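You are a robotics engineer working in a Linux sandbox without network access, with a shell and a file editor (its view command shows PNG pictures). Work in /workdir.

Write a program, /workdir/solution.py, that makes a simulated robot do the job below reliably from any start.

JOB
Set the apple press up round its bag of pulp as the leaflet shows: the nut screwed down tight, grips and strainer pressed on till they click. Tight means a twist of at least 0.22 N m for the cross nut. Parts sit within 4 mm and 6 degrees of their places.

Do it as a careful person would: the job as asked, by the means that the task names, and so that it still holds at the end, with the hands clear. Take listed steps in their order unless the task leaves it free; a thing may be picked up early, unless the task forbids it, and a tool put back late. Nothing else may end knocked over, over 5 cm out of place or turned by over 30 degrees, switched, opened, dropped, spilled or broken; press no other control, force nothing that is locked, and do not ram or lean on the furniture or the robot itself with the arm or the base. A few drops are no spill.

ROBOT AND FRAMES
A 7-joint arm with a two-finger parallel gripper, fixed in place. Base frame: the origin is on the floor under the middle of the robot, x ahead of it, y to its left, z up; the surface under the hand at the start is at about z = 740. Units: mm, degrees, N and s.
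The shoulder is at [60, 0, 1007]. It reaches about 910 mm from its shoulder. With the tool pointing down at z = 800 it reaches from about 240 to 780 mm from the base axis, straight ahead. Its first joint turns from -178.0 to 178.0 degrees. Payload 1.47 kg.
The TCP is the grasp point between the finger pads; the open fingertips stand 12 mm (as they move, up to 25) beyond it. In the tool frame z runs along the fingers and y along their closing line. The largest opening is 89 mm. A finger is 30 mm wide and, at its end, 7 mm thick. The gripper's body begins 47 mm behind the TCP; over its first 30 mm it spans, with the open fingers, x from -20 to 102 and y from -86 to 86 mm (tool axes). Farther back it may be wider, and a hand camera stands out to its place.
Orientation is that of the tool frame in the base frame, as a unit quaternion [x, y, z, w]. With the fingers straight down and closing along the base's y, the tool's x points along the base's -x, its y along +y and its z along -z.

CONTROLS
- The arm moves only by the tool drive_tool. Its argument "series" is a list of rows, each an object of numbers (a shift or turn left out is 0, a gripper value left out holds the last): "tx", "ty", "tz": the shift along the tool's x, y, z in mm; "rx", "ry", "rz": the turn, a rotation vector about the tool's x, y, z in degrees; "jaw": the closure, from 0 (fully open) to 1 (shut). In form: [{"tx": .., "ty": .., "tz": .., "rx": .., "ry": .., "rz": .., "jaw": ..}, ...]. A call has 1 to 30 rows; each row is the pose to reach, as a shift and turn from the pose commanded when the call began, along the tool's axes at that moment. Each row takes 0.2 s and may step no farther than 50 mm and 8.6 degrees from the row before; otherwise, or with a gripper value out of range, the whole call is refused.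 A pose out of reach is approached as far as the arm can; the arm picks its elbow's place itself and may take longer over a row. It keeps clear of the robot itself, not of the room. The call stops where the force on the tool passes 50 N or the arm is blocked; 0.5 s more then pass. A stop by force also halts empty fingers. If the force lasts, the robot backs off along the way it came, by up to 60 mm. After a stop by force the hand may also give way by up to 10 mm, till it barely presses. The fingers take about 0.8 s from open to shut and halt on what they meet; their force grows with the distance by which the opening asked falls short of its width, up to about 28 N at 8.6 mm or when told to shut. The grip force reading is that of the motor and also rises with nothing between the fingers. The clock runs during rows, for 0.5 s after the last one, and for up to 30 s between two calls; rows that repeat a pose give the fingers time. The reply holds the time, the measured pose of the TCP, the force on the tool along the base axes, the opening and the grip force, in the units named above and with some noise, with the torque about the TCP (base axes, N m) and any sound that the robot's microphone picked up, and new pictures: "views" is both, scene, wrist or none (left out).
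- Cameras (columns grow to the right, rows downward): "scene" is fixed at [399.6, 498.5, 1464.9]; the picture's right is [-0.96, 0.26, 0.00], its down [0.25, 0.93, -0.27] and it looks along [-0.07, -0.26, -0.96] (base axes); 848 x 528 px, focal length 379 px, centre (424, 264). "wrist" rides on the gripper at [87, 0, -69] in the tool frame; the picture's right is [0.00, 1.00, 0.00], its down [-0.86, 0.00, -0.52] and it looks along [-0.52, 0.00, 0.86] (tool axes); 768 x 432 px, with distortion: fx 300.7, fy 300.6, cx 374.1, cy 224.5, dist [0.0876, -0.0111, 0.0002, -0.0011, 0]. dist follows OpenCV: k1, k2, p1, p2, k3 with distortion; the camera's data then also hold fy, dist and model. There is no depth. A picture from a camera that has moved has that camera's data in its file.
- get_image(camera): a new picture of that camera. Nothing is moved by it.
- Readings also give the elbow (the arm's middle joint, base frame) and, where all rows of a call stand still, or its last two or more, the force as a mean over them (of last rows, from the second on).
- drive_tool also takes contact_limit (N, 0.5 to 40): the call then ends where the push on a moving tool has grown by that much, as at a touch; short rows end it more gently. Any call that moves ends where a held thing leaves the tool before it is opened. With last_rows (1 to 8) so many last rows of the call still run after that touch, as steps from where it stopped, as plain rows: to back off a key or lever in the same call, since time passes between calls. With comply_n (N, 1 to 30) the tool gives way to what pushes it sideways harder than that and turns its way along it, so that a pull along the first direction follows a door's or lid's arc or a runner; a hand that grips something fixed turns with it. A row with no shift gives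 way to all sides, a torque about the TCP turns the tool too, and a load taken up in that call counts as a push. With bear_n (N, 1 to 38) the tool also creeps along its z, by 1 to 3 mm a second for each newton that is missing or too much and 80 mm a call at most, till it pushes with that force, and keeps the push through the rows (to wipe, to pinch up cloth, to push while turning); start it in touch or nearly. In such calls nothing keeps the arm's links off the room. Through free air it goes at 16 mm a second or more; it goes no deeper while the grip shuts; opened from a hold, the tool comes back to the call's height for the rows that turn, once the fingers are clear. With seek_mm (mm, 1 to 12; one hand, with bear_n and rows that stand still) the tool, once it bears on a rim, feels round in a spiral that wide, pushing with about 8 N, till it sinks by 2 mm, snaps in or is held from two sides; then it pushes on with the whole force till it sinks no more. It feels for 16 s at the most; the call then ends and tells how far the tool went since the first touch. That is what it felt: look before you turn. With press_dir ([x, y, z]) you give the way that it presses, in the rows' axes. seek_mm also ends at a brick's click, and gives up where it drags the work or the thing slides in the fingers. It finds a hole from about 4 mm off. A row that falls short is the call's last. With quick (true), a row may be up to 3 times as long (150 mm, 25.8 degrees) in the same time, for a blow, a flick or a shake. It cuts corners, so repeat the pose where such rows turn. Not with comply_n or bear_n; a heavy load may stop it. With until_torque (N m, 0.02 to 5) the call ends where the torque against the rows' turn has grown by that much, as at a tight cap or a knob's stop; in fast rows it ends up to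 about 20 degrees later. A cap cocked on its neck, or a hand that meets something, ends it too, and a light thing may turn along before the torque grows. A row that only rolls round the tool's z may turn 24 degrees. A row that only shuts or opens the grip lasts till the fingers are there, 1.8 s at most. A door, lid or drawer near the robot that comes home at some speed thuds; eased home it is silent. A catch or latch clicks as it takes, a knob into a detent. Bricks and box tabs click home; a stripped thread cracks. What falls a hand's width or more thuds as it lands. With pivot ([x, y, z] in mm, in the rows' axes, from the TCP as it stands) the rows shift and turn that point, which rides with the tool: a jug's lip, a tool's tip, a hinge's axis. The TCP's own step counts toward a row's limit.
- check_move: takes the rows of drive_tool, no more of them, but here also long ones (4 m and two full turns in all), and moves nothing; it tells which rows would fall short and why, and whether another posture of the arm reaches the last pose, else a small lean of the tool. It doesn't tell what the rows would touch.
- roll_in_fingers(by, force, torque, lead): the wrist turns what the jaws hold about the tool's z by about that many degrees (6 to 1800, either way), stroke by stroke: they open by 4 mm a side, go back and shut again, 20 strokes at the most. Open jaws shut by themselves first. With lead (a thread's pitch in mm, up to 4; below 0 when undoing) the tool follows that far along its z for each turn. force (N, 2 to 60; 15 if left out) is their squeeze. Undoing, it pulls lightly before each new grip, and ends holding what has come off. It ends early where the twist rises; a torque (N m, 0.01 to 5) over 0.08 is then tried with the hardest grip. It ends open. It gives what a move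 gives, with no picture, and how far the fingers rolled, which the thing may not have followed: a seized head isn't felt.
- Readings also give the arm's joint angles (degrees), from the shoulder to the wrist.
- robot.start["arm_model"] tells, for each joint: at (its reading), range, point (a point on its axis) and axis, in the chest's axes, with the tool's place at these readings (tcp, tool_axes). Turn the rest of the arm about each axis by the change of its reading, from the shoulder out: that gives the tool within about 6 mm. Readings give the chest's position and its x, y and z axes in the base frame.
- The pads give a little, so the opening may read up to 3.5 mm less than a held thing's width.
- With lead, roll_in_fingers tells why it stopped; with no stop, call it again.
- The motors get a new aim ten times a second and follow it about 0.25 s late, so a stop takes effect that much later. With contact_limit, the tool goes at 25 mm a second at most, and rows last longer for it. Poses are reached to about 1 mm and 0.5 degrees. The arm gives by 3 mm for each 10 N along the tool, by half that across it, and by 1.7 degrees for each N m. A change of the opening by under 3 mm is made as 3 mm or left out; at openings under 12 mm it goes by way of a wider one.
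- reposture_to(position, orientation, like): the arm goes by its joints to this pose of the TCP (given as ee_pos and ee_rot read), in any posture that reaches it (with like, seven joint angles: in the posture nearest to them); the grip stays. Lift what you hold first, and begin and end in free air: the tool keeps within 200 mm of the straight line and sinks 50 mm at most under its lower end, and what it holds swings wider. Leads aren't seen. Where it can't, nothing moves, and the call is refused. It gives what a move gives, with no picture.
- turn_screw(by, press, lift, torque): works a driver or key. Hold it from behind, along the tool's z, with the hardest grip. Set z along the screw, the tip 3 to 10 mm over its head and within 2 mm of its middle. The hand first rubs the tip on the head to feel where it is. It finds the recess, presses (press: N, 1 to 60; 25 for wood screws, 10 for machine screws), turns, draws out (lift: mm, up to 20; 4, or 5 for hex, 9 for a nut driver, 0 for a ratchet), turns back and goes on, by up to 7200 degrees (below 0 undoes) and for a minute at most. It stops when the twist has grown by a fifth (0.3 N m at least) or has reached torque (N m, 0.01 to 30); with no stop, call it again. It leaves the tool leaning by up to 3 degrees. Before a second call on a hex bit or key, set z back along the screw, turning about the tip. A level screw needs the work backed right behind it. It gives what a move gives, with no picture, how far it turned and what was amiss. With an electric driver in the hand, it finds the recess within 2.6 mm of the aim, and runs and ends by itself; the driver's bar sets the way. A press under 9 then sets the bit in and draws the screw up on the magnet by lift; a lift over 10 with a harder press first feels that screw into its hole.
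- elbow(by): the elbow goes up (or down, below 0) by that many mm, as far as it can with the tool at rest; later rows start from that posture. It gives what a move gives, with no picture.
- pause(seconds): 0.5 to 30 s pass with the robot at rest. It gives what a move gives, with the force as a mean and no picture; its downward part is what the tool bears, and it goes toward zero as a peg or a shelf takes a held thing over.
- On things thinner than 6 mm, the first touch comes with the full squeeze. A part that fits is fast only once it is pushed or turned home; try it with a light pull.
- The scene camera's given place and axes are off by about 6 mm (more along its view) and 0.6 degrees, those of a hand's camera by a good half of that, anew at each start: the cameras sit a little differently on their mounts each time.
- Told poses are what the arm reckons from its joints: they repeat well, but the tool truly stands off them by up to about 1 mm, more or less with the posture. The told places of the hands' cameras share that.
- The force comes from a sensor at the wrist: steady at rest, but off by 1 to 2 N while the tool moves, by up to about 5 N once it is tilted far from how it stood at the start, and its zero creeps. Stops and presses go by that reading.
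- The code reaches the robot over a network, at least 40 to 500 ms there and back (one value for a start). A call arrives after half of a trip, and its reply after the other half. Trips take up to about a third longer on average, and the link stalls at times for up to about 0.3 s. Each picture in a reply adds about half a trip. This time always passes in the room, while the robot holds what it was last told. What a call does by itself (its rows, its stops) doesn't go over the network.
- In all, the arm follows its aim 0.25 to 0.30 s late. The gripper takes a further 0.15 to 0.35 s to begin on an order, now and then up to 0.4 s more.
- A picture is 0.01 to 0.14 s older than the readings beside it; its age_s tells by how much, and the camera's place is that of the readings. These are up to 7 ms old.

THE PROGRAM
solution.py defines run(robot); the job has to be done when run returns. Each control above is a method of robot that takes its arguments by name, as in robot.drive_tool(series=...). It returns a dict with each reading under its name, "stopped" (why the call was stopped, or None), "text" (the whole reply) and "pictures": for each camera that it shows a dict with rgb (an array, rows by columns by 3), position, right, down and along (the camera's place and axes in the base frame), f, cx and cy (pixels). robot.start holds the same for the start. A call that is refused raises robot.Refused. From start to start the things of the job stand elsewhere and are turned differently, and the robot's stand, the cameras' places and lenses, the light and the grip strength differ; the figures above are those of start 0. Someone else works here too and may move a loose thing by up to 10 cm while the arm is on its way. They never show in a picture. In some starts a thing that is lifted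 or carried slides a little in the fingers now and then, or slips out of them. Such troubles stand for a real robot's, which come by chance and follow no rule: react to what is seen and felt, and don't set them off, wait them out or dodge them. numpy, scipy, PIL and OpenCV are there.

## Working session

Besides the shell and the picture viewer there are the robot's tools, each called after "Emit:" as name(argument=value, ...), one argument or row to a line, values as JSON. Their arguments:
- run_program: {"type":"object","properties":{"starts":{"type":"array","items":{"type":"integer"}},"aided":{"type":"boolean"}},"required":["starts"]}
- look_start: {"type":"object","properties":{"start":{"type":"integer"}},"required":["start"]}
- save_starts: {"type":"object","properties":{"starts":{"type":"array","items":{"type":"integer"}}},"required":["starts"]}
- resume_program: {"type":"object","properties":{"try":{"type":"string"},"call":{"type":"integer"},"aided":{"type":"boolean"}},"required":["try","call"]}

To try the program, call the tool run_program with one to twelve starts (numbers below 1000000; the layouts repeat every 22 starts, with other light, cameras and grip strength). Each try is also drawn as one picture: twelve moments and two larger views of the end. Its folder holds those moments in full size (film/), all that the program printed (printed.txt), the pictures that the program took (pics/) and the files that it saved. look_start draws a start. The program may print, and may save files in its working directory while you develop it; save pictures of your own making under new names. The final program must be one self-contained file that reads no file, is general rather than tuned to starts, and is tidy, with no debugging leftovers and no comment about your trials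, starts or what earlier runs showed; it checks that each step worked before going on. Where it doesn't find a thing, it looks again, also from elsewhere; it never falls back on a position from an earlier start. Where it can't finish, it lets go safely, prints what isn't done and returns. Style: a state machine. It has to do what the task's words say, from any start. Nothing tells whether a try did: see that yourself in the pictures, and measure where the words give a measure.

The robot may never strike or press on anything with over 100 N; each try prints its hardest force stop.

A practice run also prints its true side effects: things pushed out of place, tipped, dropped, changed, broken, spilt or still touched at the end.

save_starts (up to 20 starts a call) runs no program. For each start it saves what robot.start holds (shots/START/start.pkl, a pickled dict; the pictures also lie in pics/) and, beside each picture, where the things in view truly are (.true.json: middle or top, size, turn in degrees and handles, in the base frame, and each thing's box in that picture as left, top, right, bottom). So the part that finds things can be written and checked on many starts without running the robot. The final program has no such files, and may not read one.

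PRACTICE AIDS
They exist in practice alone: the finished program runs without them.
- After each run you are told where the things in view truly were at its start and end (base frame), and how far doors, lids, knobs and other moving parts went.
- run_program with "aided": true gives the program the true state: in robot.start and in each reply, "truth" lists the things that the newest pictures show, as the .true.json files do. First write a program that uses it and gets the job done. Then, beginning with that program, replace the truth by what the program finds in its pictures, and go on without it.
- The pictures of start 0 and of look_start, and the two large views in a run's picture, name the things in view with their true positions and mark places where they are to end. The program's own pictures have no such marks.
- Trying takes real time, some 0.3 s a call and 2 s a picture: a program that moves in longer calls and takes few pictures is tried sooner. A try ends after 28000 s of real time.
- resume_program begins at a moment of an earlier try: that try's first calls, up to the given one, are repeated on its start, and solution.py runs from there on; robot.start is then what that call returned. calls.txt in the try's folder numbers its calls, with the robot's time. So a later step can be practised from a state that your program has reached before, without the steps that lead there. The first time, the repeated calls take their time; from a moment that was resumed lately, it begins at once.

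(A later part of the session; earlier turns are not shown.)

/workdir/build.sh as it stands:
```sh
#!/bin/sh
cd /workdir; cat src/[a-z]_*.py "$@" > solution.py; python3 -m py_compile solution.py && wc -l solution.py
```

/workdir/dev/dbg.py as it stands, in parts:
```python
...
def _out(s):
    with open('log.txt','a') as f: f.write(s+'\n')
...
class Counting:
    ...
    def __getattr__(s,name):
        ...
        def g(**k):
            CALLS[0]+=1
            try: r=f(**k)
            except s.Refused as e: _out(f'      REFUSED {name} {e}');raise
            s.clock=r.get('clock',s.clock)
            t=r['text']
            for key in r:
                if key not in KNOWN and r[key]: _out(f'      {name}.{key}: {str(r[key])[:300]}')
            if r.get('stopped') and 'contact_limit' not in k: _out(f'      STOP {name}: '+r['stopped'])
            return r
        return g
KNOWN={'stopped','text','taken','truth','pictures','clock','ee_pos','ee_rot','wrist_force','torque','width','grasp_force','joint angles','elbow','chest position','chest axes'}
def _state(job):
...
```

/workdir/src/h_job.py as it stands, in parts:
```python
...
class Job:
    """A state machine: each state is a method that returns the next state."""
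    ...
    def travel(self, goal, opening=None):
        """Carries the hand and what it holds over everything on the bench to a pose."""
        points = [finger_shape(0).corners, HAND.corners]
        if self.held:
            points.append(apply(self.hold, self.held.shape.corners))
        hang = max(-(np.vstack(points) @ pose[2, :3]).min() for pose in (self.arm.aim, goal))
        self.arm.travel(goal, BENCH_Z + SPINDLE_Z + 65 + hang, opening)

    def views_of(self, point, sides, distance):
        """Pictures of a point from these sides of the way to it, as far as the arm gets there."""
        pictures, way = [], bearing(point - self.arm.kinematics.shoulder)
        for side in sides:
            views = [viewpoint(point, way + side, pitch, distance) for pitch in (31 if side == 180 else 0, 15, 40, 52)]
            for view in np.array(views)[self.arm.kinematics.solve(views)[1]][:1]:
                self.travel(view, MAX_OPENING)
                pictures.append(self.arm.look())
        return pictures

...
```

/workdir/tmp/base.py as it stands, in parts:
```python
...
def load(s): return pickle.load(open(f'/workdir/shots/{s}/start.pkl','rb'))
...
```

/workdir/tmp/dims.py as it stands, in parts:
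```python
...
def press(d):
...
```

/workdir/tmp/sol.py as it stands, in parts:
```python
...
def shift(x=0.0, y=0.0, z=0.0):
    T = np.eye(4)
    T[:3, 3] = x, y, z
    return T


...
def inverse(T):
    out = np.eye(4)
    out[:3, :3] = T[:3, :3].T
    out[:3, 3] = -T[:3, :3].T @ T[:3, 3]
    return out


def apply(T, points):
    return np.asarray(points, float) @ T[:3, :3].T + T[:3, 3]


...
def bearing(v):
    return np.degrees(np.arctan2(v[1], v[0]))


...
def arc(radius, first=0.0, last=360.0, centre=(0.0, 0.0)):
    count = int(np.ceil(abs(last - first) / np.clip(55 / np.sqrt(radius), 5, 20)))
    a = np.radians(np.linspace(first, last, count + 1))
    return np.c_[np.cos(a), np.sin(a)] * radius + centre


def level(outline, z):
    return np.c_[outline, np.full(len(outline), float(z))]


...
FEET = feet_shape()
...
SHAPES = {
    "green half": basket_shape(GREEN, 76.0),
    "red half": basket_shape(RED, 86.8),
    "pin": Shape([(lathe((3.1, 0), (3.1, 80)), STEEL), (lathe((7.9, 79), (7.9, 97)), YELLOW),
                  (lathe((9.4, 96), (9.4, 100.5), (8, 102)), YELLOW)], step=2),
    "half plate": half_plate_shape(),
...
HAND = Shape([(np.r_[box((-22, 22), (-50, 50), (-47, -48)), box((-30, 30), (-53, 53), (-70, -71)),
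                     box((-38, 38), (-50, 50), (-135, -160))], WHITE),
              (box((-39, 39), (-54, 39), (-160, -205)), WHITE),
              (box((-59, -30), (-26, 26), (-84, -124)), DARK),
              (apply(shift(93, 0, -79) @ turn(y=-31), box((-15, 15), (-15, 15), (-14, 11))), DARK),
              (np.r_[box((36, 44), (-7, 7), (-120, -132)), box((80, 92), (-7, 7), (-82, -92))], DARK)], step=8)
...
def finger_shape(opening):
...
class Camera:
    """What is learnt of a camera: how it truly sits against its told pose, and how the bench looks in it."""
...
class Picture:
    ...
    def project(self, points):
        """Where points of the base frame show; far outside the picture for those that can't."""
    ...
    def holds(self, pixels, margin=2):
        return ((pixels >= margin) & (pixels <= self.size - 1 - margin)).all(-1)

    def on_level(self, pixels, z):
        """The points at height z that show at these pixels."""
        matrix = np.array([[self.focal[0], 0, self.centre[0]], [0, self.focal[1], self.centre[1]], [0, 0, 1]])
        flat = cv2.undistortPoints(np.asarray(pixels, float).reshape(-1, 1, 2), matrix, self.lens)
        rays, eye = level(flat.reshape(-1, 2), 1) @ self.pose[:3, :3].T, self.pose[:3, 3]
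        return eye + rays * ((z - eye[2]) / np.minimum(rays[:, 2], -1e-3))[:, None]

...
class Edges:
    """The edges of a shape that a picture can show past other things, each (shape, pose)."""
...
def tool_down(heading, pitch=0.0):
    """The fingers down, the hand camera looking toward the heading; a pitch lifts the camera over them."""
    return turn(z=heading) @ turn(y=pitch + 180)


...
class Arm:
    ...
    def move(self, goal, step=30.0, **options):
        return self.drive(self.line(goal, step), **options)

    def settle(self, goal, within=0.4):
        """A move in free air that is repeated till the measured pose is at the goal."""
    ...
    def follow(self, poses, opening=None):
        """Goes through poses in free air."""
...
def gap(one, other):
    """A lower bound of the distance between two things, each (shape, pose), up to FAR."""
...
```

```bash
cd /workdir; cat runs/009_start4/log.txt | grep -v "look "
```

```text
survey #0 t0 w0
      drive_tool.joints allow a turn about the tool's z of: [210.0, -220.0]
      drive_tool.joints allow a turn about the tool's z of: [150.0, -220.0]
      drive_tool.joints allow a turn about the tool's z of: [50.0, -220.0]
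      REFUSED reposture_to it found no way there; nothing moved
      drive_tool.mean force: [-0.04, -0.07, -1.21]
      drive_tool.joints allow a turn about the tool's z of: [50.0, -220.0]
      drive_tool.joints allow a turn about the tool's z of: [0.0, -220.0]
      REFUSED reposture_to it found no way there; nothing moved
      drive_tool.mean force: [-0.07, -0.56, -0.69]
      drive_tool.joints allow a turn about the tool's z of: [0.0, -220.0]
      REFUSED reposture_to it found no way there; nothing moved
      drive_tool.mean force: [-0.07, -0.56, -0.7]
      drive_tool.joints allow a turn about the tool's z of: [0.0, -220.0]
      drive_tool.joints allow a turn about the tool's z of: [0.0, -230.0]
      REFUSED reposture_to it found no way there; nothing moved
      drive_tool.mean force: [-0.53, -0.44, 0.11]
      drive_tool.joints allow a turn about the tool's z of: [0.0, -230.0]
      drive_tool.joints allow a turn about the tool's z of: [60.0, -220.0]
      drive_tool.joints allow a turn about the tool's z of: [60.0, -220.0]
      drive_tool.joints allow a turn about the tool's z of: [240.0, -100.0]
      drive_tool.joints allow a turn about the tool's z of: [240.0, -100.0]
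      drive_tool.joints allow a turn about the tool's z of: [100.0, -240.0]
      drive_tool.joints allow a turn about the tool's z of: [100.0, -240.0]
      drive_tool.joints allow a turn about the tool's z of: [30.0, -360.0]
   survey [485.5 -101.7 741.7 0.2 -0.2 0.1] [1.2 0.9 2.3 0.0 0.3 0.2] []
plan #36 t54 w73
   plan green half False 0.80 [661.0 139.4 794.4] [77.5 -0.0 89.0] [-0.00 -1.00]
approach #36 t54 w73
      drive_tool.joints allow a turn about the tool's z of: [30.0, -360.0]
      drive_tool.joints allow a turn about the tool's z of: [200.0, -180.0]
   seen 0.64 [0.34 0.36 -0.34]
grasp #40 t87 w92
      drive_tool.joints allow a turn about the tool's z of: [200.0, -180.0]
      drive_tool.joints allow a turn about the tool's z of: [200.0, -180.0]
      drive_tool.joints allow a turn about the tool's z of: [200.0, -180.0]
      drive_tool.joints allow a turn about the tool's z of: [200.0, -180.0]
      drive_tool.joints allow a turn about the tool's z of: [200.0, -180.0]
      drive_tool.mean force: [0.09, 0.25, -0.14]
      drive_tool.joints allow a turn about the tool's z of: [200.0, -180.0]
   grasp 14.00 13.00 [0.20 -0.03 -0.03 0.08 0.46 -0.34] [0.00 0.30 -0.30]
      drive_tool.joints allow a turn about the tool's z of: [200.0, -180.0]
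      drive_tool.joints allow a turn about the tool's z of: [200.0, -180.0]
   lifted 14.00 [0.1 -0.1 -2.3] [-0.04 0.00 0.00]
   hold 0.64 [-0.7 0.1 3.2 -0.1 -0.7 0.1]
carry #49 t100 w104
      drive_tool.joints allow a turn about the tool's z of: [190.0, -170.0]
      drive_tool.joints allow a turn about the tool's z of: [280.0, -70.0]
line_up #52 t109 w114
      drive_tool.joints allow a turn about the tool's z of: [280.0, -70.0]
      drive_tool.joints allow a turn about the tool's z of: [280.0, -70.0]
      drive_tool.joints allow a turn about the tool's z of: [280.0, -70.0]
      drive_tool.joints allow a turn about the tool's z of: [280.0, -70.0]
   hold 0.57 [0.39 -0.61 0.33 0.28 0.13 -0.06]
   press [0.20 -0.28 -0.90 -0.10 -0.15 0.09]
      drive_tool.joints allow a turn about the tool's z of: [280.0, -70.0]
      drive_tool.joints allow a turn about the tool's z of: [280.0, -70.0]
      drive_tool.joints allow a turn about the tool's z of: [280.0, -70.0]
      drive_tool.joints allow a turn about the tool's z of: [280.0, -70.0]
      drive_tool.joints allow a turn about the tool's z of: [280.0, -70.0]
      drive_tool.mean force: [0.53, 0.1, -2.5]
      drive_tool.joints allow a turn about the tool's z of: [280.0, -70.0]
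      drive_tool.joints allow a turn about the tool's z of: [280.0, -70.0]
      drive_tool.joints allow a turn about the tool's z of: [280.0, -70.0]
      drive_tool.joints allow a turn about the tool's z of: [280.0, -70.0]
   hold 0.68 [0.21 -0.51 -0.22 -0.11 -0.00 0.17]
   press [-0.20 -0.03 -0.38 -0.01 0.00 -0.02]
      drive_tool.joints allow a turn about the tool's z of: [280.0, -70.0]
      drive_tool.joints allow a turn about the tool's z of: [280.0, -70.0]
      drive_tool.joints allow a turn about the tool's z of: [280.0, -70.0]
      drive_tool.joints allow a turn about the tool's z of: [280.0, -70.0]
      drive_tool.joints allow a turn about the tool's z of: [280.0, -70.0]
      drive_tool.mean force: [0.4, -0.14, -2.29]
      drive_tool.joints allow a turn about the tool's z of: [280.0, -70.0]
      drive_tool.joints allow a turn about the tool's z of: [280.0, -70.0]
      drive_tool.joints allow a turn about the tool's z of: [280.0, -70.0]
      drive_tool.joints allow a turn about the tool's z of: [280.0, -70.0]
      drive_tool.mean force: [0.51, 0.32, -2.35]
      drive_tool.joints allow a turn about the tool's z of: [280.0, -70.0]
      drive_tool.joints allow a turn about the tool's z of: [280.0, -70.0]
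      drive_tool.joints allow a turn about the tool's z of: [280.0, -70.0]
      drive_tool.joints allow a turn about the tool's z of: [280.0, -70.0]
lower #80 t145 w157
      drive_tool.joints allow a turn about the tool's z of: [280.0, -70.0]
      drive_tool.stopped in row 7: the force on the tool changed by as much as was asked; the commanded pose now lies on the row's line, as far along as the tool got
   lowered -1.54 stopped in row 7: the force on the tool changed by as much as was asked; the commanded pose now lies on the row's line, as far along as the tool got [0.4 0.1 -2.4] [-0.02 -0.09]
release #81 t148 w160
      drive_tool.mean force: [0.38, 0.11, -0.84]
      drive_tool.joints allow a turn about the tool's z of: [280.0, -70.0]
      drive_tool.joints allow a turn about the tool's z of: [280.0, -70.0]
inspect #83 t152 w163
   press [0.1 -0.2 -1.0 -0.1 -0.2 0.1]
   placed 0.70 [-0.74 -0.45 -0.70 -0.03 0.45 -0.07]
plan #84 t152 w164
   plan red half False 0.95 [434.5 140.9 793.2] [77.5 0.0 89.0] [-0.00 -1.00]
approach #84 t152 w165
      drive_tool.joints allow a turn about the tool's z of: [280.0, -70.0]
      drive_tool.joints allow a turn about the tool's z of: [250.0, -120.0]
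   seen 0.69 [-0.69 -0.34 -0.28]
grasp #88 t158 w170
      drive_tool.joints allow a turn about the tool's z of: [250.0, -160.0]
      drive_tool.joints allow a turn about the tool's z of: [250.0, -120.0]
      drive_tool.joints allow a turn about the tool's z of: [250.0, -120.0]
      drive_tool.joints allow a turn about the tool's z of: [250.0, -160.0]
      drive_tool.joints allow a turn about the tool's z of: [250.0, -110.0]
      drive_tool.mean force: [0.41, 0.01, -0.04]
      drive_tool.joints allow a turn about the tool's z of: [250.0, -110.0]
   grasp 14.00 13.00 [0.24 0.41 -0.24 -0.09 0.28 -0.26] [0.40 0.00 -0.10]
      drive_tool.joints allow a turn about the tool's z of: [250.0, -110.0]
      drive_tool.joints allow a turn about the tool's z of: [260.0, -120.0]
   lifted 14.00 [0.4 -0.3 -2.0] [0.06 0.11 0.01]
   hold 0.63 [-0.2 -0.2 2.9 0.4 -0.5 -0.2]
carry #97 t172 w182
      drive_tool.joints allow a turn about the tool's z of: [250.0, -110.0]
      drive_tool.joints allow a turn about the tool's z of: [350.0, -140.0]
line_up #100 t179 w191
      drive_tool.joints allow a turn about the tool's z of: [350.0, -140.0]
      drive_tool.joints allow a turn about the tool's z of: [350.0, -140.0]
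      drive_tool.joints allow a turn about the tool's z of: [350.0, -140.0]
      drive_tool.joints allow a turn about the tool's z of: [350.0, -140.0]
   hold 0.62 [-0.24 -0.11 -0.40 -0.05 0.07 -0.05]
   press [0.41 -0.15 0.32 0.00 -0.08 0.24]
      drive_tool.joints allow a turn about the tool's z of: [350.0, -140.0]
      drive_tool.joints allow a turn about the tool's z of: [350.0, -140.0]
      drive_tool.joints allow a turn about the tool's z of: [350.0, -140.0]
      drive_tool.joints allow a turn about the tool's z of: [350.0, -140.0]
      drive_tool.joints allow a turn about the tool's z of: [330.0, -70.0]
      drive_tool.mean force: [0.44, 0.2, -1.64]
      drive_tool.joints allow a turn about the tool's z of: [330.0, -70.0]
      drive_tool.joints allow a turn about the tool's z of: [330.0, -70.0]
      drive_tool.joints allow a turn about the tool's z of: [330.0, -70.0]
      drive_tool.joints allow a turn about the tool's z of: [330.0, -70.0]
   hold 0.64 [-0.18 0.03 0.07 -0.05 0.08 0.03]
   press [-0.62 0.17 0.48 -0.01 -0.02 0.09]
      drive_tool.joints allow a turn about the tool's z of: [330.0, -70.0]
      drive_tool.joints allow a turn about the tool's z of: [330.0, -70.0]
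      drive_tool.joints allow a turn about the tool's z of: [330.0, -70.0]
      drive_tool.joints allow a turn about the tool's z of: [330.0, -70.0]
      drive_tool.joints allow a turn about the tool's z of: [330.0, -70.0]
      drive_tool.mean force: [0.42, 0.22, -2.36]
      drive_tool.joints allow a turn about the tool's z of: [330.0, -70.0]
      drive_tool.joints allow a turn about the tool's z of: [330.0, -70.0]
      drive_tool.joints allow a turn about the tool's z of: [330.0, -70.0]
      drive_tool.mean force: [0.09, -0.03, -1.84]
      drive_tool.joints allow a turn about the tool's z of: [330.0, -70.0]
lower #124 t212 w230
      drive_tool.joints allow a turn about the tool's z of: [330.0, -70.0]
      drive_tool.stopped in row 7: the force on the tool changed by as much as was asked; the commanded pose now lies on the row's line, as far along as the tool got
   lowered -1.50 stopped in row 7: the force on the tool changed by as much as was asked; the commanded pose now lies on the row's line, as far along as the tool got [0.4 0.1 -1.8] [0.03 0.44]
release #125 t214 w233
      drive_tool.mean force: [0.7, 0.22, -0.26]
      drive_tool.joints allow a turn about the tool's z of: [330.0, -70.0]
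      drive_tool.joints allow a turn about the tool's z of: [340.0, -130.0]
inspect #127 t219 w236
   press [0.32 -0.05 0.21 0.02 -0.12 0.11]
   placed 0.69 [0.6 -0.6 -1.3 0.3 0.1 0.3]
plan #128 t219 w238
   plan pin False 1.21 [502.4 334.5 797.1] [6.9 4.0 84.0] [-0.00 -1.00]
approach #128 t219 w241
      drive_tool.joints allow a turn about the tool's z of: [350.0, -70.0]
      drive_tool.joints allow a turn about the tool's z of: [200.0, -190.0]
   seen 0.67 [0.97 -0.47 -0.03]
grasp #132 t230 w249
      drive_tool.joints allow a turn about the tool's z of: [200.0, -190.0]
      drive_tool.joints allow a turn about the tool's z of: [200.0, -190.0]
      drive_tool.joints allow a turn about the tool's z of: [200.0, -190.0]
      drive_tool.joints allow a turn about the tool's z of: [200.0, -190.0]
      drive_tool.joints allow a turn about the tool's z of: [200.0, -220.0]
      drive_tool.mean force: [0.34, 0.25, 0.13]
      drive_tool.joints allow a turn about the tool's z of: [200.0, -220.0]
   grasp 18.90 18.80 [0.15 -0.14 0.17 0.02 0.05 -0.24] [0.40 0.10 0.40]
      drive_tool.joints allow a turn about the tool's z of: [200.0, -220.0]
      drive_tool.joints allow a turn about the tool's z of: [170.0, -190.0]
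   lifted 18.90 [0.40 0.30 -0.80] [-0.05 0.07 0.00]
   hold 0.78 [-0.2 0.3 1.6 -1.0 -0.6 -0.1]
carry #141 t243 w262
      drive_tool.joints allow a turn about the tool's z of: [170.0, -190.0]
      drive_tool.joints allow a turn about the tool's z of: [270.0, -90.0]
line_up #144 t251 w269
      drive_tool.joints allow a turn about the tool's z of: [270.0, -90.0]
   hold 0.60 [-0.21 -0.18 0.02 0.75 0.36 0.05]
   press [0.02 0.35 0.16 0.07 0.02 -0.03]
      drive_tool.joints allow a turn about the tool's z of: [270.0, -90.0]
      drive_tool.joints allow a turn about the tool's z of: [270.0, -90.0]
      drive_tool.joints allow a turn about the tool's z of: [270.0, -90.0]
      drive_tool.joints allow a turn about the tool's z of: [270.0, -90.0]
lower #150 t258 w278
      drive_tool.joints allow a turn about the tool's z of: [260.0, -80.0]
      drive_tool.joints allow a turn about the tool's z of: [260.0, -80.0]
      drive_tool.stopped in row 10: the force on the tool changed by as much as was asked; the commanded pose now lies on the row's line, as far along as the tool got
   lowered -1.26 stopped in row 10: the force on the tool changed by as much as was asked; the commanded pose now lies on the row's line, as far along as the tool got [0.30 0.50 0.10] [0.31 0.03]
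release #152 t267 w288
      drive_tool.mean force: [0.35, 0.41, -0.1]
      drive_tool.joints allow a turn about the tool's z of: [260.0, -80.0]
      drive_tool.joints allow a turn about the tool's z of: [270.0, -90.0]
inspect #154 t271 w291
   press [0.30 0.26 0.17 0.05 0.00 -0.09]
   placed 0.87 [-0.6 0.5 -1.5 0.0 -0.0 0.0]
plan #155 t271 w293
   plan pin False 1.13 [447.9 332.7 796.8] [5.7 5.7 88.0] [-0.00 -1.00]
approach #155 t271 w295
      drive_tool.joints allow a turn about the tool's z of: [260.0, -90.0]
      drive_tool.joints allow a turn about the tool's z of: [180.0, -170.0]
   seen 0.66 [0.0 1.5 -0.0]
grasp #159 t281 w303
      drive_tool.joints allow a turn about the tool's z of: [180.0, -170.0]
      drive_tool.joints allow a turn about the tool's z of: [180.0, -170.0]
      drive_tool.joints allow a turn about the tool's z of: [180.0, -180.0]
      drive_tool.joints allow a turn about the tool's z of: [180.0, -170.0]
      drive_tool.joints allow a turn about the tool's z of: [190.0, -180.0]
      drive_tool.mean force: [0.39, 0.25, -0.3]
      drive_tool.joints allow a turn about the tool's z of: [190.0, -180.0]
   grasp 18.50 18.80 [-0.38 0.23 -0.12 -0.17 0.13 0.33] [0.40 0.20 -0.30]
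      drive_tool.joints allow a turn about the tool's z of: [190.0, -180.0]
      drive_tool.joints allow a turn about the tool's z of: [180.0, -170.0]
   lifted 18.50 [0.30 0.50 -0.50] [-0.07 0.05 0.00]
   hold 0.85 [0.2 -0.2 1.6 -0.9 -1.1 0.0]
carry #168 t294 w315
      drive_tool.joints allow a turn about the tool's z of: [180.0, -170.0]
      drive_tool.joints allow a turn about the tool's z of: [110.0, -240.0]
line_up #171 t303 w324
      drive_tool.joints allow a turn about the tool's z of: [110.0, -240.0]
      drive_tool.joints allow a turn about the tool's z of: [110.0, -240.0]
      drive_tool.joints allow a turn about the tool's z of: [110.0, -230.0]
      drive_tool.joints allow a turn about the tool's z of: [110.0, -230.0]
   hold 0.82 [0.22 0.58 0.54 -0.51 0.50 -0.16]
   press [0.09 0.74 0.98 -0.18 -0.07 0.23]
      drive_tool.joints allow a turn about the tool's z of: [110.0, -230.0]
      drive_tool.joints allow a turn about the tool's z of: [110.0, -230.0]
      drive_tool.joints allow a turn about the tool's z of: [110.0, -240.0]
      drive_tool.joints allow a turn about the tool's z of: [110.0, -240.0]
< truncated lines 233-236 >
...tool changed by as much as was asked; the commanded pose now lies on the row's line, as far along as the tool got
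   lowered -2.04 stopped in row 10: the force on the tool changed by as much as was asked; the commanded pose now lies on the row's line, as far along as the tool got [0.30 0.30 0.50] [-0.65 -0.27]
release #182 t323 w350
      drive_tool.mean force: [0.42, 0.26, 0.17]
      drive_tool.joints allow a turn about the tool's z of: [110.0, -230.0]
      drive_tool.joints allow a turn about the tool's z of: [110.0, -240.0]
inspect #184 t327 w353
   press [-0.16 0.04 0.76 -0.16 -0.13 0.10]
   placed 0.78 [0.2 -0.6 -2.0 -0.2 0.0 -0.3]
plan #185 t327 w355
   plan half plate False 2.35 [566.0 -326.7 759.2] [37.7 -14.6 23.2] [0.34 -0.94]
approach #185 t327 w357
      drive_tool.joints allow a turn about the tool's z of: [110.0, -230.0]
      drive_tool.joints allow a turn about the tool's z of: [330.0, -40.0]
   seen 0.84 [0.5 -1.8 -0.3]
grasp #189 t339 w366
      drive_tool.joints allow a turn about the tool's z of: [330.0, -40.0]
      drive_tool.joints allow a turn about the tool's z of: [330.0, -40.0]
      drive_tool.joints allow a turn about the tool's z of: [330.0, -40.0]
      drive_tool.joints allow a turn about the tool's z of: [330.0, -40.0]
      drive_tool.joints allow a turn about the tool's z of: [330.0, -40.0]
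      drive_tool.mean force: [0.83, 0.92, -0.37]
      drive_tool.joints allow a turn about the tool's z of: [330.0, -40.0]
   grasp 22.00 22.00 [-0.28 -0.26 -0.94 0.42 0.17 -0.12] [0.3 1.3 0.2]
      drive_tool.joints allow a turn about the tool's z of: [330.0, -40.0]
      drive_tool.joints allow a turn about the tool's z of: [320.0, -40.0]
   lifted 22.00 [0.7 0.8 -2.2] [-0.07 0.12 0.05]
   hold 0.89 [-0.3 -0.7 2.1 0.0 -0.4 0.2]
carry #198 t353 w380
      drive_tool.joints allow a turn about the tool's z of: [320.0, -50.0]
      drive_tool.joints allow a turn about the tool's z of: [300.0, -50.0]
line_up #201 t360 w388
      drive_tool.joints allow a turn about the tool's z of: [300.0, -50.0]
      drive_tool.joints allow a turn about the tool's z of: [300.0, -50.0]
      drive_tool.joints allow a turn about the tool's z of: [300.0, -50.0]
      drive_tool.joints allow a turn about the tool's z of: [300.0, -50.0]
   hold 0.86 [0.04 -0.14 0.74 0.04 0.00 0.07]
   press [0.48 -0.31 -0.07 -0.12 -0.12 0.20]
      drive_tool.joints allow a turn about the tool's z of: [300.0, -50.0]
      drive_tool.joints allow a turn about the tool's z of: [300.0, -50.0]
      drive_tool.joints allow a turn about the tool's z of: [300.0, -50.0]
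      drive_tool.joints allow a turn about the tool's z of: [300.0, -50.0]
      drive_tool.joints allow a turn about the tool's z of: [300.0, -50.0]
      drive_tool.mean force: [1.21, 0.47, -1.86]
      drive_tool.joints allow a turn about the tool's z of: [300.0, -50.0]
      drive_tool.joints allow a turn about the tool's z of: [300.0, -50.0]
      drive_tool.joints allow a turn about the tool's z of: [300.0, -50.0]
      drive_tool.joints allow a turn about the tool's z of: [300.0, -50.0]
   hold 0.84 [0.57 -0.07 0.38 -0.02 0.06 -0.01]
   press [0.28 0.01 -0.30 -0.05 -0.19 0.19]
      drive_tool.joints allow a turn about the tool's z of: [300.0, -50.0]
      drive_tool.joints allow a turn about the tool's z of: [300.0, -50.0]
lower #218 t380 w413
      drive_tool.joints allow a turn about the tool's z of: [300.0, -50.0]
      drive_tool.joints allow a turn about the tool's z of: [300.0, -50.0]
      drive_tool.stopped in row 6: the force on the tool changed by as much as was asked; the commanded pose now lies on the row's line, as far along as the tool got
   lowered 1.39 stopped in row 6: the force on the tool changed by as much as was asked; the commanded pose now lies on the row's line, as far along as the tool got [0.80 0.60 -0.60] [0.24 -0.04]
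release #220 t385 w420
      drive_tool.mean force: [0.82, 0.48, -0.62]
      drive_tool.joints allow a turn about the tool's z of: [300.0, -50.0]
      drive_tool.joints allow a turn about the tool's z of: [290.0, -50.0]
inspect #222 t389 w423
   press [0.06 -0.05 0.05 -0.06 -0.12 0.29]
   placed 0.90 [-0.2 -0.9 1.4 -0.1 0.9 0.1]
plan #223 t389 w425
   plan half plate False 2.33 [439.9 -323.3 759.0] [37.7 -14.6 23.2] [0.34 -0.94]
approach #223 t389 w426
      drive_tool.joints allow a turn about the tool's z of: [290.0, -60.0]
      drive_tool.joints allow a turn about the tool's z of: [340.0, -30.0]
   seen 0.85 [-0.4 -2.0 -0.3]
grasp #227 t397 w432
      drive_tool.joints allow a turn about the tool's z of: [340.0, -30.0]
      drive_tool.joints allow a turn about the tool's z of: [340.0, -30.0]
      drive_tool.joints allow a turn about the tool's z of: [340.0, -30.0]
      drive_tool.joints allow a turn about the tool's z of: [340.0, -30.0]
      drive_tool.joints allow a turn about the tool's z of: [350.0, -70.0]
      drive_tool.mean force: [0.87, 0.35, -0.57]
      drive_tool.joints allow a turn about the tool's z of: [350.0, -70.0]
   grasp 22.00 22.00 [0.21 0.25 0.28 0.06 0.25 -0.31] [0.60 0.20 -0.70]
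      drive_tool.joints allow a turn about the tool's z of: [350.0, -70.0]
      drive_tool.joints allow a turn about the tool's z of: [340.0, -30.0]
   lifted 22.00 [0.8 0.5 -2.1] [-0.03 0.12 0.05]
   hold 0.88 [-0.6 -0.7 1.9 0.4 -0.5 0.3]
carry #236 t410 w446
      drive_tool.joints allow a turn about the tool's z of: [320.0, -40.0]
      drive_tool.joints allow a turn about the tool's z of: [80.0, -310.0]
line_up #239 t421 w460
      drive_tool.joints allow a turn about the tool's z of: [80.0, -310.0]
      drive_tool.joints allow a turn about the tool's z of: [80.0, -310.0]
      drive_tool.joints allow a turn about the tool's z of: [80.0, -310.0]
      drive_tool.joints allow a turn about the tool's z of: [80.0, -310.0]
   hold 0.50 [0.1 0.5 0.7 -1.0 1.0 -0.1]
   press [0.2 0.9 -1.0 0.0 -0.0 0.3]
      drive_tool.joints allow a turn about the tool's z of: [80.0, -300.0]
      drive_tool.joints allow a turn about the tool's z of: [80.0, -280.0]
      drive_tool.mean force: [-0.07, -0.36, -0.56]
      drive_tool.joints allow a turn about the tool's z of: [80.0, -280.0]
      drive_tool.joints allow a turn about the tool's z of: [80.0, -280.0]
      drive_tool.joints allow a turn about the tool's z of: [80.0, -280.0]
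      drive_tool.joints allow a turn about the tool's z of: [80.0, -280.0]
   hold 0.82 [1.0 0.7 -0.1 0.7 -0.6 -0.0]
   press [0.41 0.70 -0.88 0.06 -0.10 0.23]
      drive_tool.joints allow a turn about the tool's z of: [80.0, -280.0]
      drive_tool.joints allow a turn about the tool's z of: [80.0, -280.0]
      drive_tool.joints allow a turn about the tool's z of: [80.0, -280.0]
      drive_tool.joints allow a turn about the tool's z of: [80.0, -280.0]
lower #255 t440 w488
      drive_tool.joints allow a turn about the tool's z of: [80.0, -280.0]
      drive_tool.joints allow a turn about the tool's z of: [80.0, -280.0]
      drive_tool.stopped in row 6: the force on the tool changed by as much as was asked; the commanded pose now lies on the row's line, as far along as the tool got
   lowered 2.14 stopped in row 6: the force on the tool changed by as much as was asked; the commanded pose now lies on the row's line, as far along as the tool got [-0.30 0.20 -0.20] [-0.14 0.21]
release #257 t445 w495
      drive_tool.mean force: [-0.34, 0.04, 0.44]
      drive_tool.joints allow a turn about the tool's z of: [80.0, -280.0]
      drive_tool.joints allow a turn about the tool's z of: [80.0, -280.0]
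inspect #259 t449 w498
   press [0.6 1.1 -1.0 0.0 -0.0 0.2]
   placed 0.89 [-0.2 -0.4 2.1 -0.1 0.5 0.3]
plan #260 t449 w500
   plan block False 3.20 [363.9 -481.4 752.1] [8.6 0.0 12.2] [0.34 -0.94]
approach #260 t449 w501
      drive_tool.joints allow a turn about the tool's z of: [90.0, -280.0]
      drive_tool.joints allow a turn about the tool's z of: [70.0, -300.0]
   seen 0.83 [-0.15 -0.73 -0.03]
grasp #264 t459 w509
      drive_tool.joints allow a turn about the tool's z of: [110.0, -310.0]
      drive_tool.joints allow a turn about the tool's z of: [110.0, -310.0]
      drive_tool.joints allow a turn about the tool's z of: [110.0, -310.0]
      drive_tool.joints allow a turn about the tool's z of: [110.0, -310.0]
      drive_tool.joints allow a turn about the tool's z of: [110.0, -310.0]
      drive_tool.mean force: [0.15, 0.02, 0.16]
      drive_tool.joints allow a turn about the tool's z of: [110.0, -310.0]
   grasp 22.00 22.00 [-0.12 -0.00 0.02 0.07 -0.33 0.27] [0.10 0.10 0.20]
      drive_tool.joints allow a turn about the tool's z of: [110.0, -310.0]
      drive_tool.joints allow a turn about the tool's z of: [70.0, -300.0]
   lifted 22.00 [-0.30 -0.20 0.40] [0.04 -0.09 0.01]
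   hold 0.74 [0.5 -0.7 1.2 -0.0 0.8 -0.0]
carry #273 t474 w522
      drive_tool.joints allow a turn about the tool's z of: [80.0, -280.0]
      drive_tool.joints allow a turn about the tool's z of: [230.0, -210.0]
line_up #276 t483 w535
      drive_tool.joints allow a turn about the tool's z of: [230.0, -210.0]
      drive_tool.joints allow a turn about the tool's z of: [230.0, -210.0]
      drive_tool.joints allow a turn about the tool's z of: [230.0, -210.0]
      drive_tool.joints allow a turn about the tool's z of: [230.0, -210.0]
   hold 0.46 [-0.5 0.3 -0.8 -0.1 -9.5 0.1]
   press [0.01 0.15 -0.72 0.02 -0.00 0.02]
      drive_tool.joints allow a turn about the tool's z of: [230.0, -210.0]
      drive_tool.joints allow a turn about the tool's z of: [230.0, -210.0]
      drive_tool.joints allow a turn about the tool's z of: [230.0, -210.0]
      drive_tool.joints allow a turn about the tool's z of: [230.0, -210.0]
   hold 0.75 [-1.1 0.7 -0.2 -0.1 9.9 0.1]
   press [0.25 0.18 -0.18 -0.05 -0.02 -0.04]
      drive_tool.joints allow a turn about the tool's z of: [230.0, -210.0]
      drive_tool.joints allow a turn about the tool's z of: [230.0, -210.0]
      drive_tool.joints allow a turn about the tool's z of: [230.0, -210.0]
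      drive_tool.joints allow a turn about the tool's z of: [230.0, -210.0]
   hold 0.77 [-0.43 -0.10 0.45 0.08 -0.33 -0.16]
   press [0.04 0.44 -0.76 0.07 -0.00 0.03]
      drive_tool.joints allow a turn about the tool's z of: [230.0, -210.0]
      drive_tool.joints allow a turn about the tool's z of: [230.0, -210.0]
      drive_tool.joints allow a turn about the tool's z of: [230.0, -210.0]
      drive_tool.joints allow a turn about the tool's z of: [230.0, -210.0]
lower #295 t506 w565
      drive_tool.joints allow a turn about the tool's z of: [230.0, -210.0]
      drive_tool.stopped in row 4: the force on the tool changed by as much as was asked; the commanded pose now lies on the row's line, as far along as the tool got
   lowered 14.11 stopped in row 4: the force on the tool changed by as much as was asked; the commanded pose now lies on the row's line, as far along as the tool got [-0.90 0.40 -0.60] [-0.11 -0.67]
      drive_tool.joints allow a turn about the tool's z of: [230.0, -210.0]
line_up #297 t509 w568
      drive_tool.mean force: [0.05, 0.31, -0.57]
      drive_tool.joints allow a turn about the tool's z of: [230.0, -210.0]
      drive_tool.joints allow a turn about the tool's z of: [230.0, -210.0]
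      drive_tool.joints allow a turn about the tool's z of: [230.0, -210.0]
      drive_tool.joints allow a turn about the tool's z of: [230.0, -210.0]
   hold 0.77 [0.37 -0.10 -0.50 0.01 0.11 -0.06]
   press [0.08 0.40 -0.41 0.04 0.00 0.03]
      drive_tool.joints allow a turn about the tool's z of: [230.0, -210.0]
      drive_tool.joints allow a turn about the tool's z of: [230.0, -210.0]
      drive_tool.joints allow a turn about the tool's z of: [230.0, -210.0]
      drive_tool.joints allow a turn about the tool's z of: [230.0, -210.0]
lower #306 t519 w582
      drive_tool.joints allow a turn about the tool's z of: [230.0, -210.0]
      drive_tool.stopped in row 4: the force on the tool changed by as much as was asked; the commanded pose now lies on the row's line, as far along as the tool got
   lowered 14.96 stopped in row 4: the force on the tool changed by as much as was asked; the commanded pose now lies on the row's line, as far along as the tool got [-2.3 1.0 -0.5] [-0.71 -0.37]
      drive_tool.joints allow a turn about the tool's z of: [230.0, -210.0]
line_up #308 t522 w586
      drive_tool.mean force: [0.14, 0.0, -0.7]
      drive_tool.joints allow a turn about the tool's z of: [230.0, -210.0]
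      drive_tool.joints allow a turn about the tool's z of: [230.0, -210.0]
      drive_tool.joints allow a turn about the tool's z of: [230.0, -210.0]
      drive_tool.joints allow a turn about the tool's z of: [230.0, -210.0]
   hold 0.77 [-0.38 0.38 0.42 -0.07 -0.28 0.09]
   press [-0.04 0.10 -0.59 0.02 -0.02 0.00]
      drive_tool.joints allow a turn about the tool's z of: [230.0, -210.0]
      drive_tool.joints allow a turn about the tool's z of: [230.0, -210.0]
      drive_tool.joints allow a turn about the tool's z of: [230.0, -210.0]
      drive_tool.joints allow a turn about the tool's z of: [230.0, -210.0]
lower #317 t532 w599
      drive_tool.joints allow a turn about the tool's z of: [230.0, -210.0]
      drive_tool.stopped in row 4: the force on the tool changed by as much as was asked; the commanded pose now lies on the row's line, as far along as the tool got
   lowered 15.26 stopped in row 4: the force on the tool changed by as much as was asked; the commanded pose now lies on the row's line, as far along as the tool got [-1.2 0.5 -0.3] [0.09 -0.25]
      drive_tool.joints allow a turn about the tool's z of: [230.0, -210.0]
line_up #319 t535 w602
      drive_tool.mean force: [-0.06, 0.07, -1.15]
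      drive_tool.joints allow a turn about the tool's z of: [230.0, -210.0]
      drive_tool.joints allow a turn about the tool's z of: [230.0, -210.0]
      drive_tool.joints allow a turn about the tool's z of: [230.0, -210.0]
      drive_tool.joints allow a turn about the tool's z of: [230.0, -210.0]
   hold 0.75 [0.02 0.09 -0.10 -0.00 -0.16 -0.05]
   press [-0.03 0.22 -0.57 0.03 -0.01 -0.01]
      drive_tool.joints allow a turn about the tool's z of: [230.0, -210.0]
      drive_tool.joints allow a turn about the tool's z of: [230.0, -210.0]
      drive_tool.joints allow a turn about the tool's z of: [230.0, -210.0]
      drive_tool.joints allow a turn about the tool's z of: [230.0, -210.0]
lower #328 t545 w616
      drive_tool.joints allow a turn about the tool's z of: [230.0, -210.0]
      drive_tool.stopped in row 4: the force on the tool changed by as much as was asked; the commanded pose now lies on the row's line, as far along as the tool got
   lowered 13.26 stopped in row 4: the force on the tool changed by as much as was asked; the commanded pose now lies on the row's line, as far along as the tool got [-1.7 0.6 -0.4] [-0.41 0.04]
      drive_tool.joints allow a turn about the tool's z of: [230.0, -210.0]
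   TROUBLE it doesn't go into its place
recover #330 t548 w620
```

View /workdir/runs/009_start4/film.png

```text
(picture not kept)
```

```bash
cd /workdir; sed -i "s/KNOWN={'stopped',/KNOWN={\"joints allow a turn about the tool's z of\",'mean force','stopped',/; s/if key not in KNOWN and r\[key\]/if key not in KNOWN and not key.startswith('stopped') and r[key]/" dev/dbg.py
cat >> tmp/base.py <<'E'
import sol
class _U(pickle.Unpickler):
    def persistent_load(s,k): return getattr(sol,k[6:]) if k.startswith('class:') else FEET if k=='feet' else SHAPES[k]
def rundir(r): return glob.glob(f'/workdir/runs/{r}*')[0]
def look(r,n):
    d=_U(open(f'{rundir(r)}/look{n}.pkl','rb')).load();cam=Camera();cam.mount=d['mount'];T=d['told']
    d['pic']=Picture(dict(rgb=cv2.imdecode(d['rgb'],1),right=T[:3,0],down=T[:3,1],along=T[:3,2],position=T[:3,3],f=d['focal'][0],fy=d['focal'][1],cx=d['centre'][0],cy=d['centre'][1],dist=d['lens']),cam,d['tool'],d['opening'])
    return d
def looks(r): return sorted(int(f.split('look')[-1][:-4]) for f in glob.glob(f'{rundir(r)}/look*.pkl'))
def state(r,n): return _U(open(f'{rundir(r)}/st{n}.pkl','rb')).load()
def draw(pic,things,scale=1,extra=()):
    im=cv2.resize(pic.rgb.astype(np.uint8),None,fx=scale,fy=scale,interpolation=cv2.INTER_CUBIC)
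    for k,t in enumerate(things):
        e=Edges(pic,*t,[o for o in things if o is not t])
        for p in e.pixels: cv2.circle(im,tuple(((p+.5)*scale-.5).round().astype(int)),1 if scale>1.5 else 0,(255,0,255),-1)
    for sh,T in extra:
        for p in pic.project(apply(T,sh.points)):
            if pic.holds(p): cv2.circle(im,tuple(((p+.5)*scale-.5).round().astype(int)),1,(0,255,255),-1)
    return im
def save(im,name='a'): cv2.imwrite(f'/workdir/tmp/{name}.png',im[...,::-1])
np.set_printoptions(suppress=True,precision=2,linewidth=160)
E
cd tmp; sed -i '/^def draw/,/^    return im/d' tf.py; cat > t1.py <<'E'
from base import *
L=looks('009');d=look('009',L[-1]);site=d['site'];T=shift(z=14-18)@d['tool']
top=apply(site.press.pose,[0,0,280]);print('spindle top in tool',apply(inverse(T),top),'axis',T[2,:3])
print(gap((HAND,T),site.press),gap((finger_shape(22),T),site.press),gap((finger_shape(30),shift(z=-14)@T),site.press),gap((HAND,shift(z=-14)@T),site.press))
for t in site.fitted: print(t.kind,gap((finger_shape(22),T),t))
d2=look('009',[n for n in L if n<218][-1]);T=shift(z=-36)@d2['tool'];print('half plate',apply(inverse(T),top))
save(draw(d['pic'],[(s,d['drift']@p) for s,p in site.assembly]+[(d['held'].shape,d['tool']@d['hold'])],2,[(finger_shape(22),d['tool'])]))
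E
python3 t1.py; ls ../runs/009_start4/film
```

```text
spindle top in tool [ 32.81  38.29 -47.62] axis [ 0.33 -0.   -0.94]
4.197791 1.5254955 1.1807556 4.233639
green half 16.0
red half 16.0
pin 16.0
pin 16.0
half plate 16.0
half plate 9.222235
half plate [ 52.22 -38.07 -71.61]
00_0s.png
01_24s.png
02_53s.png
03_99s.png
04_124s.png
05_156s.png
06_187s.png
07_238s.png
08_294s.png
09_362s.png
10_449s.png
11_549s.png
```

View /workdir/tmp/a.png

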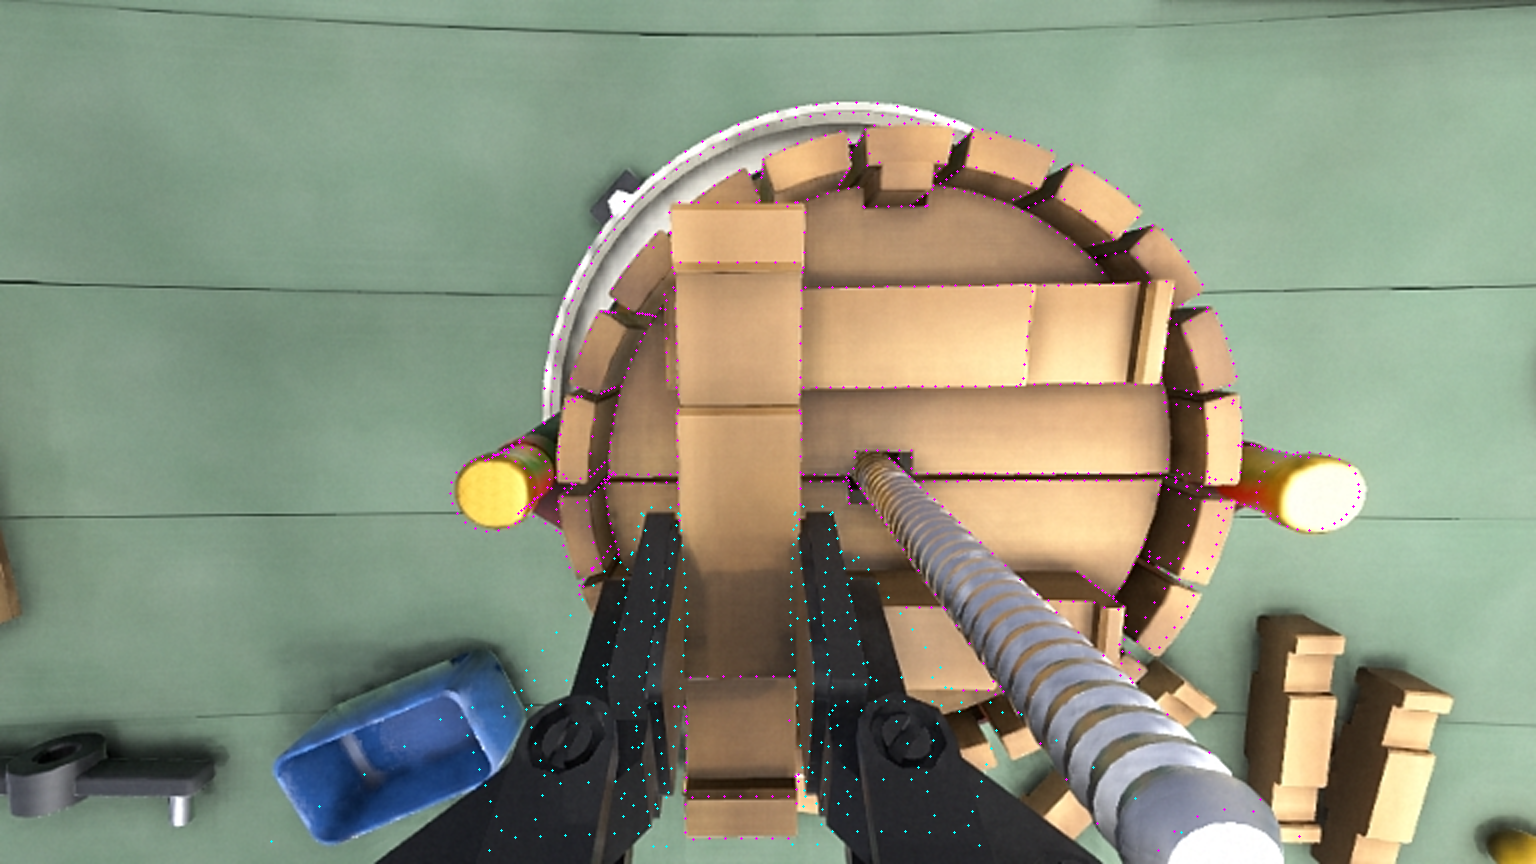

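```bash
cd /workdir; cat > dev/x.py <<'E'
RESUME=('/workdir/runs/009_start4/st36.pkl','probe')
def probe(job):
    arm=job.arm;top=apply(job.site.press.pose,[0,0,280]);R=tool_down(bearing(top-arm.kinematics.shoulder)+180)
    def at(x,y,z): return shift(*top)@R@shift(-x,-y,-z)
    job.travel(at(0,0,45),30)
    for y,xs in((38,(-44,-37,-31,-25,25,31,37,44,55,70,87)),(0,(-44,-37,-31,-25,25,31,44,60,87)),(22,(-28,28,44,60,87)),(50,(-25,0,25,37)),(58,(0,)),(66,(0,)),(74,(0,)),(-38,(-31,31,44))):
        row=[]
        for x in xs:
            arm.follow([at(x,y,35 if abs(y)<60 and abs(x)<24 or x==xs[0] else -5 if abs(x)>24 and np.sign(x)==np.sign(px) else 35)]);px=x
            arm.settle(arm.aim,0.6)
            ok=arm.move(at(x,y,-98),5,contact_limit=3);p=apply(inverse(arm.pose),top);row.append(f'{p[0]:.0f}:'+('free' if ok else f'{p[2]:.0f}'))
            arm.follow([at(x,y,35)])
        _out(f'y={y} '+' '.join(row))
Job.probe=probe
E
sed -i 's/arm.follow(\[at(x,y,35 if.*/arm.follow([at(x,y,35)]);arm.follow([at(x,y,-5 if abs(x)>24 else 30)])/' dev/x.py; ./build.sh dev/dbg.py dev/x.py
```

```text
1532 solution.py
```

Emit:
resume_program(
  try="009_start4",
  call=36,
)

```text
start 4: the program ran to its end; ended at 471 s after 217 calls; force stops 0; side effects: none; picture: runs/010_start4/film.png
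truly, at the start (base frame, mm): half plate middle [440.0, -324.0, 758.0], turned -90.0 degrees; half plate middle [566.0, -327.0, 758.0], turned -86.0 degrees; press block middle [269.0, -90.0, 752.0], turned -98.0 degrees; press block middle [286.0, -270.0, 752.0], turned -36.0 degrees; press block middle [308.0, -360.0, 752.0], turned 2.0 degrees; press block middle [279.0, -408.0, 752.0], turned -4.0 degrees; press block middle [364.0, -482.0, 752.0], turned 33.0 degrees; press block middle [324.0, -611.0, 752.0], turned -68.0 degrees; thrust plate middle [509.0, -507.0, 753.0], turned -91.0 degrees; blue juice dish middle [304.0, 116.0, 762.0], turned 22.0 degrees; green basket half middle [662.0, 141.0, 792.0], turned -161.0 degrees; red basket half middle [435.0, 141.0, 792.0], turned 88.0 degrees; basket pin middle [449.0, 333.0, 795.0], turned -90.0 degrees; basket pin middle [504.0, 333.0, 795.0], turned -90.0 degrees; cross nut middle [280.0, 297.0, 755.0], turned -94.0 degrees; outlet strainer middle [395.0, 333.0, 791.0], turned -90.0 degrees
truly, at the end (base frame, mm): half plate middle [440.0, -324.0, 758.0], turned -90.0 degrees; half plate middle [566.0, -327.0, 758.0], turned -86.0 degrees; press block middle [269.0, -90.0, 752.0], turned -98.0 degrees; press block middle [286.0, -270.0, 752.0], turned -36.0 degrees; press block middle [308.0, -360.0, 752.0], turned 2.0 degrees; press block middle [279.0, -408.0, 752.0], turned -4.0 degrees; press block middle [364.0, -482.0, 752.0], turned 33.0 degrees; press block middle [324.0, -611.0, 752.0], turned -68.0 degrees; thrust plate middle [509.0, -507.0, 753.0], turned -91.0 degrees; blue juice dish middle [304.0, 116.0, 762.0], turned 22.0 degrees; green basket half middle [662.0, 141.0, 792.0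], turned -161.0 degrees; red basket half middle [435.0, 141.0, 792.0], turned 88.0 degrees; basket pin middle [449.0, 333.0, 795.0], turned -90.0 degrees; basket pin middle [504.0, 333.0, 795.0], turned -90.0 degrees; cross nut middle [280.0, 297.0, 755.0], turned -94.0 degrees; outlet strainer middle [395.0, 333.0, 791.0], turned -90.0 degrees
```

```bash
cd /workdir; cat runs/010_start4/log.txt
```

```text
y=38 -44:free -37:free -31:free -27:-63 25:-47 32:-47 37:free 44:free 55:free 70:free 87:free
y=0 -45:-82 -37:-82 -31:-82 -26:-55 25:-47 31:-47 44:free 60:free 86:-69
y=22 -29:-72 28:-47 44:free 59:free 87:free
y=50 -25:free -1:-32 24:-53 37:free
y=58 -1:-37
y=66 0:-41
y=74 -1:free
y=-38 -31:free 31:-47 44:free
```

```bash
cd /workdir/tmp; cat > t1.py <<'E'
from base import *
ims=[]
for s in (0,4,9,10,15,19,26,31):
    d=load(s);p=Picture(d['pictures']['scene'],Camera());im=p.rgb.astype(np.uint8).copy()
    for x in range(-300,201,100):
        for y in range(-300,301,100):
            u=p.project(np.array([x,y,740.]))
            if p.holds(u): cv2.circle(im,tuple(u.astype(int)),3,(255,0,0) if (x,y)==(0,0) else (0,255,0) if (x,y)==(0,100) else (255,255,0),-1)
    cv2.putText(im,f'{s} {p.told[:3,3].round()}',(5,520),0,.8,(255,0,0),2);ims.append(cv2.resize(im,(480,300),interpolation=cv2.INTER_AREA))
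save(np.vstack([np.hstack(ims[:4]),np.hstack(ims[4:])]))
E
python3 t1.py
```

```text
(no output)
```

View /workdir/tmp/a.png

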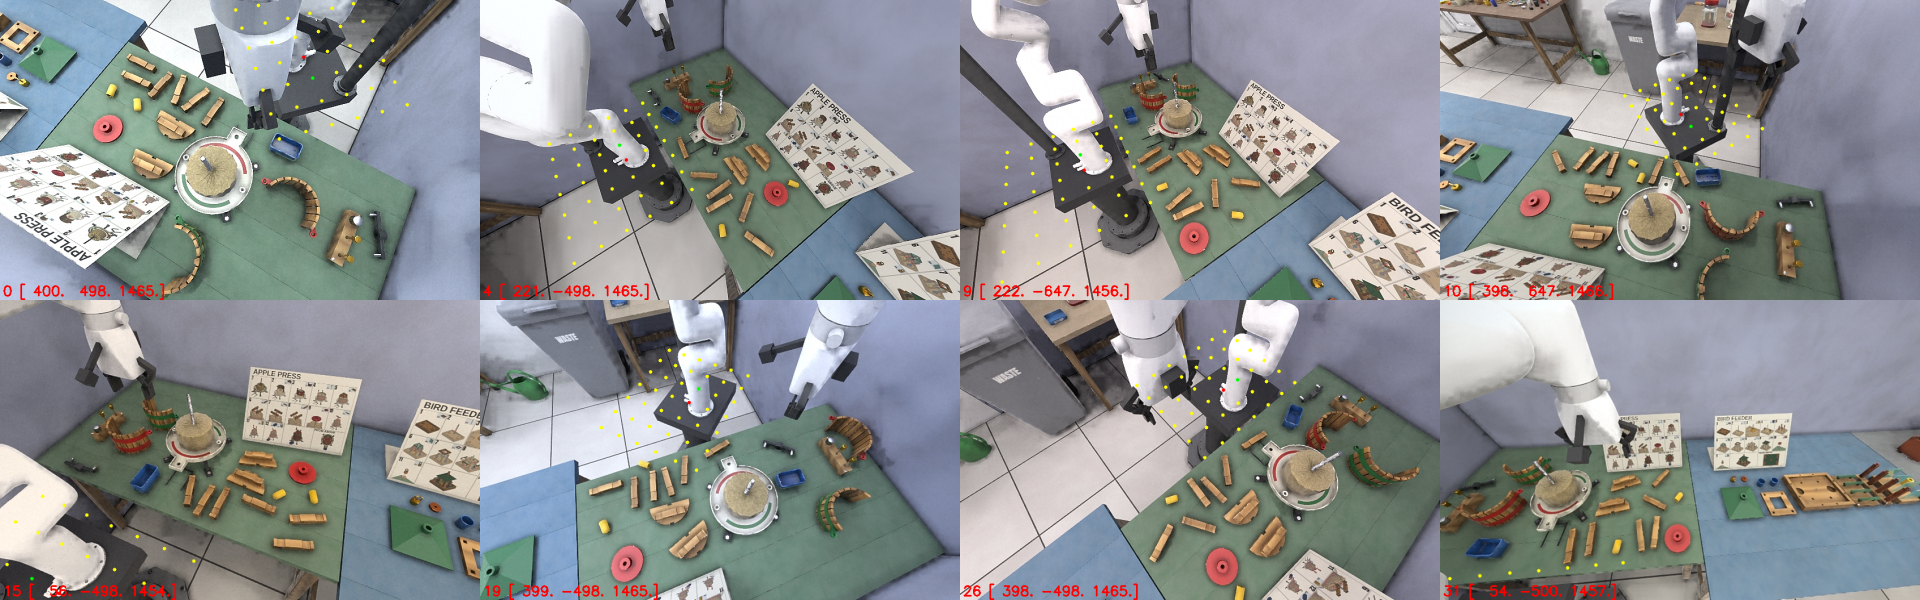

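```bash
cd /workdir/tmp; cat > t1.py <<'E'
from base import *
p=Picture(load(0)['pictures']['scene'],Camera());c=p.on_level([[610,148]],740)[0];print(c)
ims=[]
for s in (0,9,10,19):
    d=load(s);p=Picture(d['pictures']['scene'],Camera());im=p.rgb.astype(np.uint8).copy()
    for z in range(740,1800,60):
        for u in p.project(level(arc(20,centre=c[:2]),z)):
            if p.holds(u): cv2.circle(im,tuple(u.astype(int)),1,(255,255,0),-1)
    ims.append(cv2.resize(im,(636,396),interpolation=cv2.INTER_AREA))
save(np.vstack([np.hstack(ims[:2]),np.hstack(ims[2:])]))
E
python3 t1.py
```

```text
[-112.25  157.39  740.  ]
```

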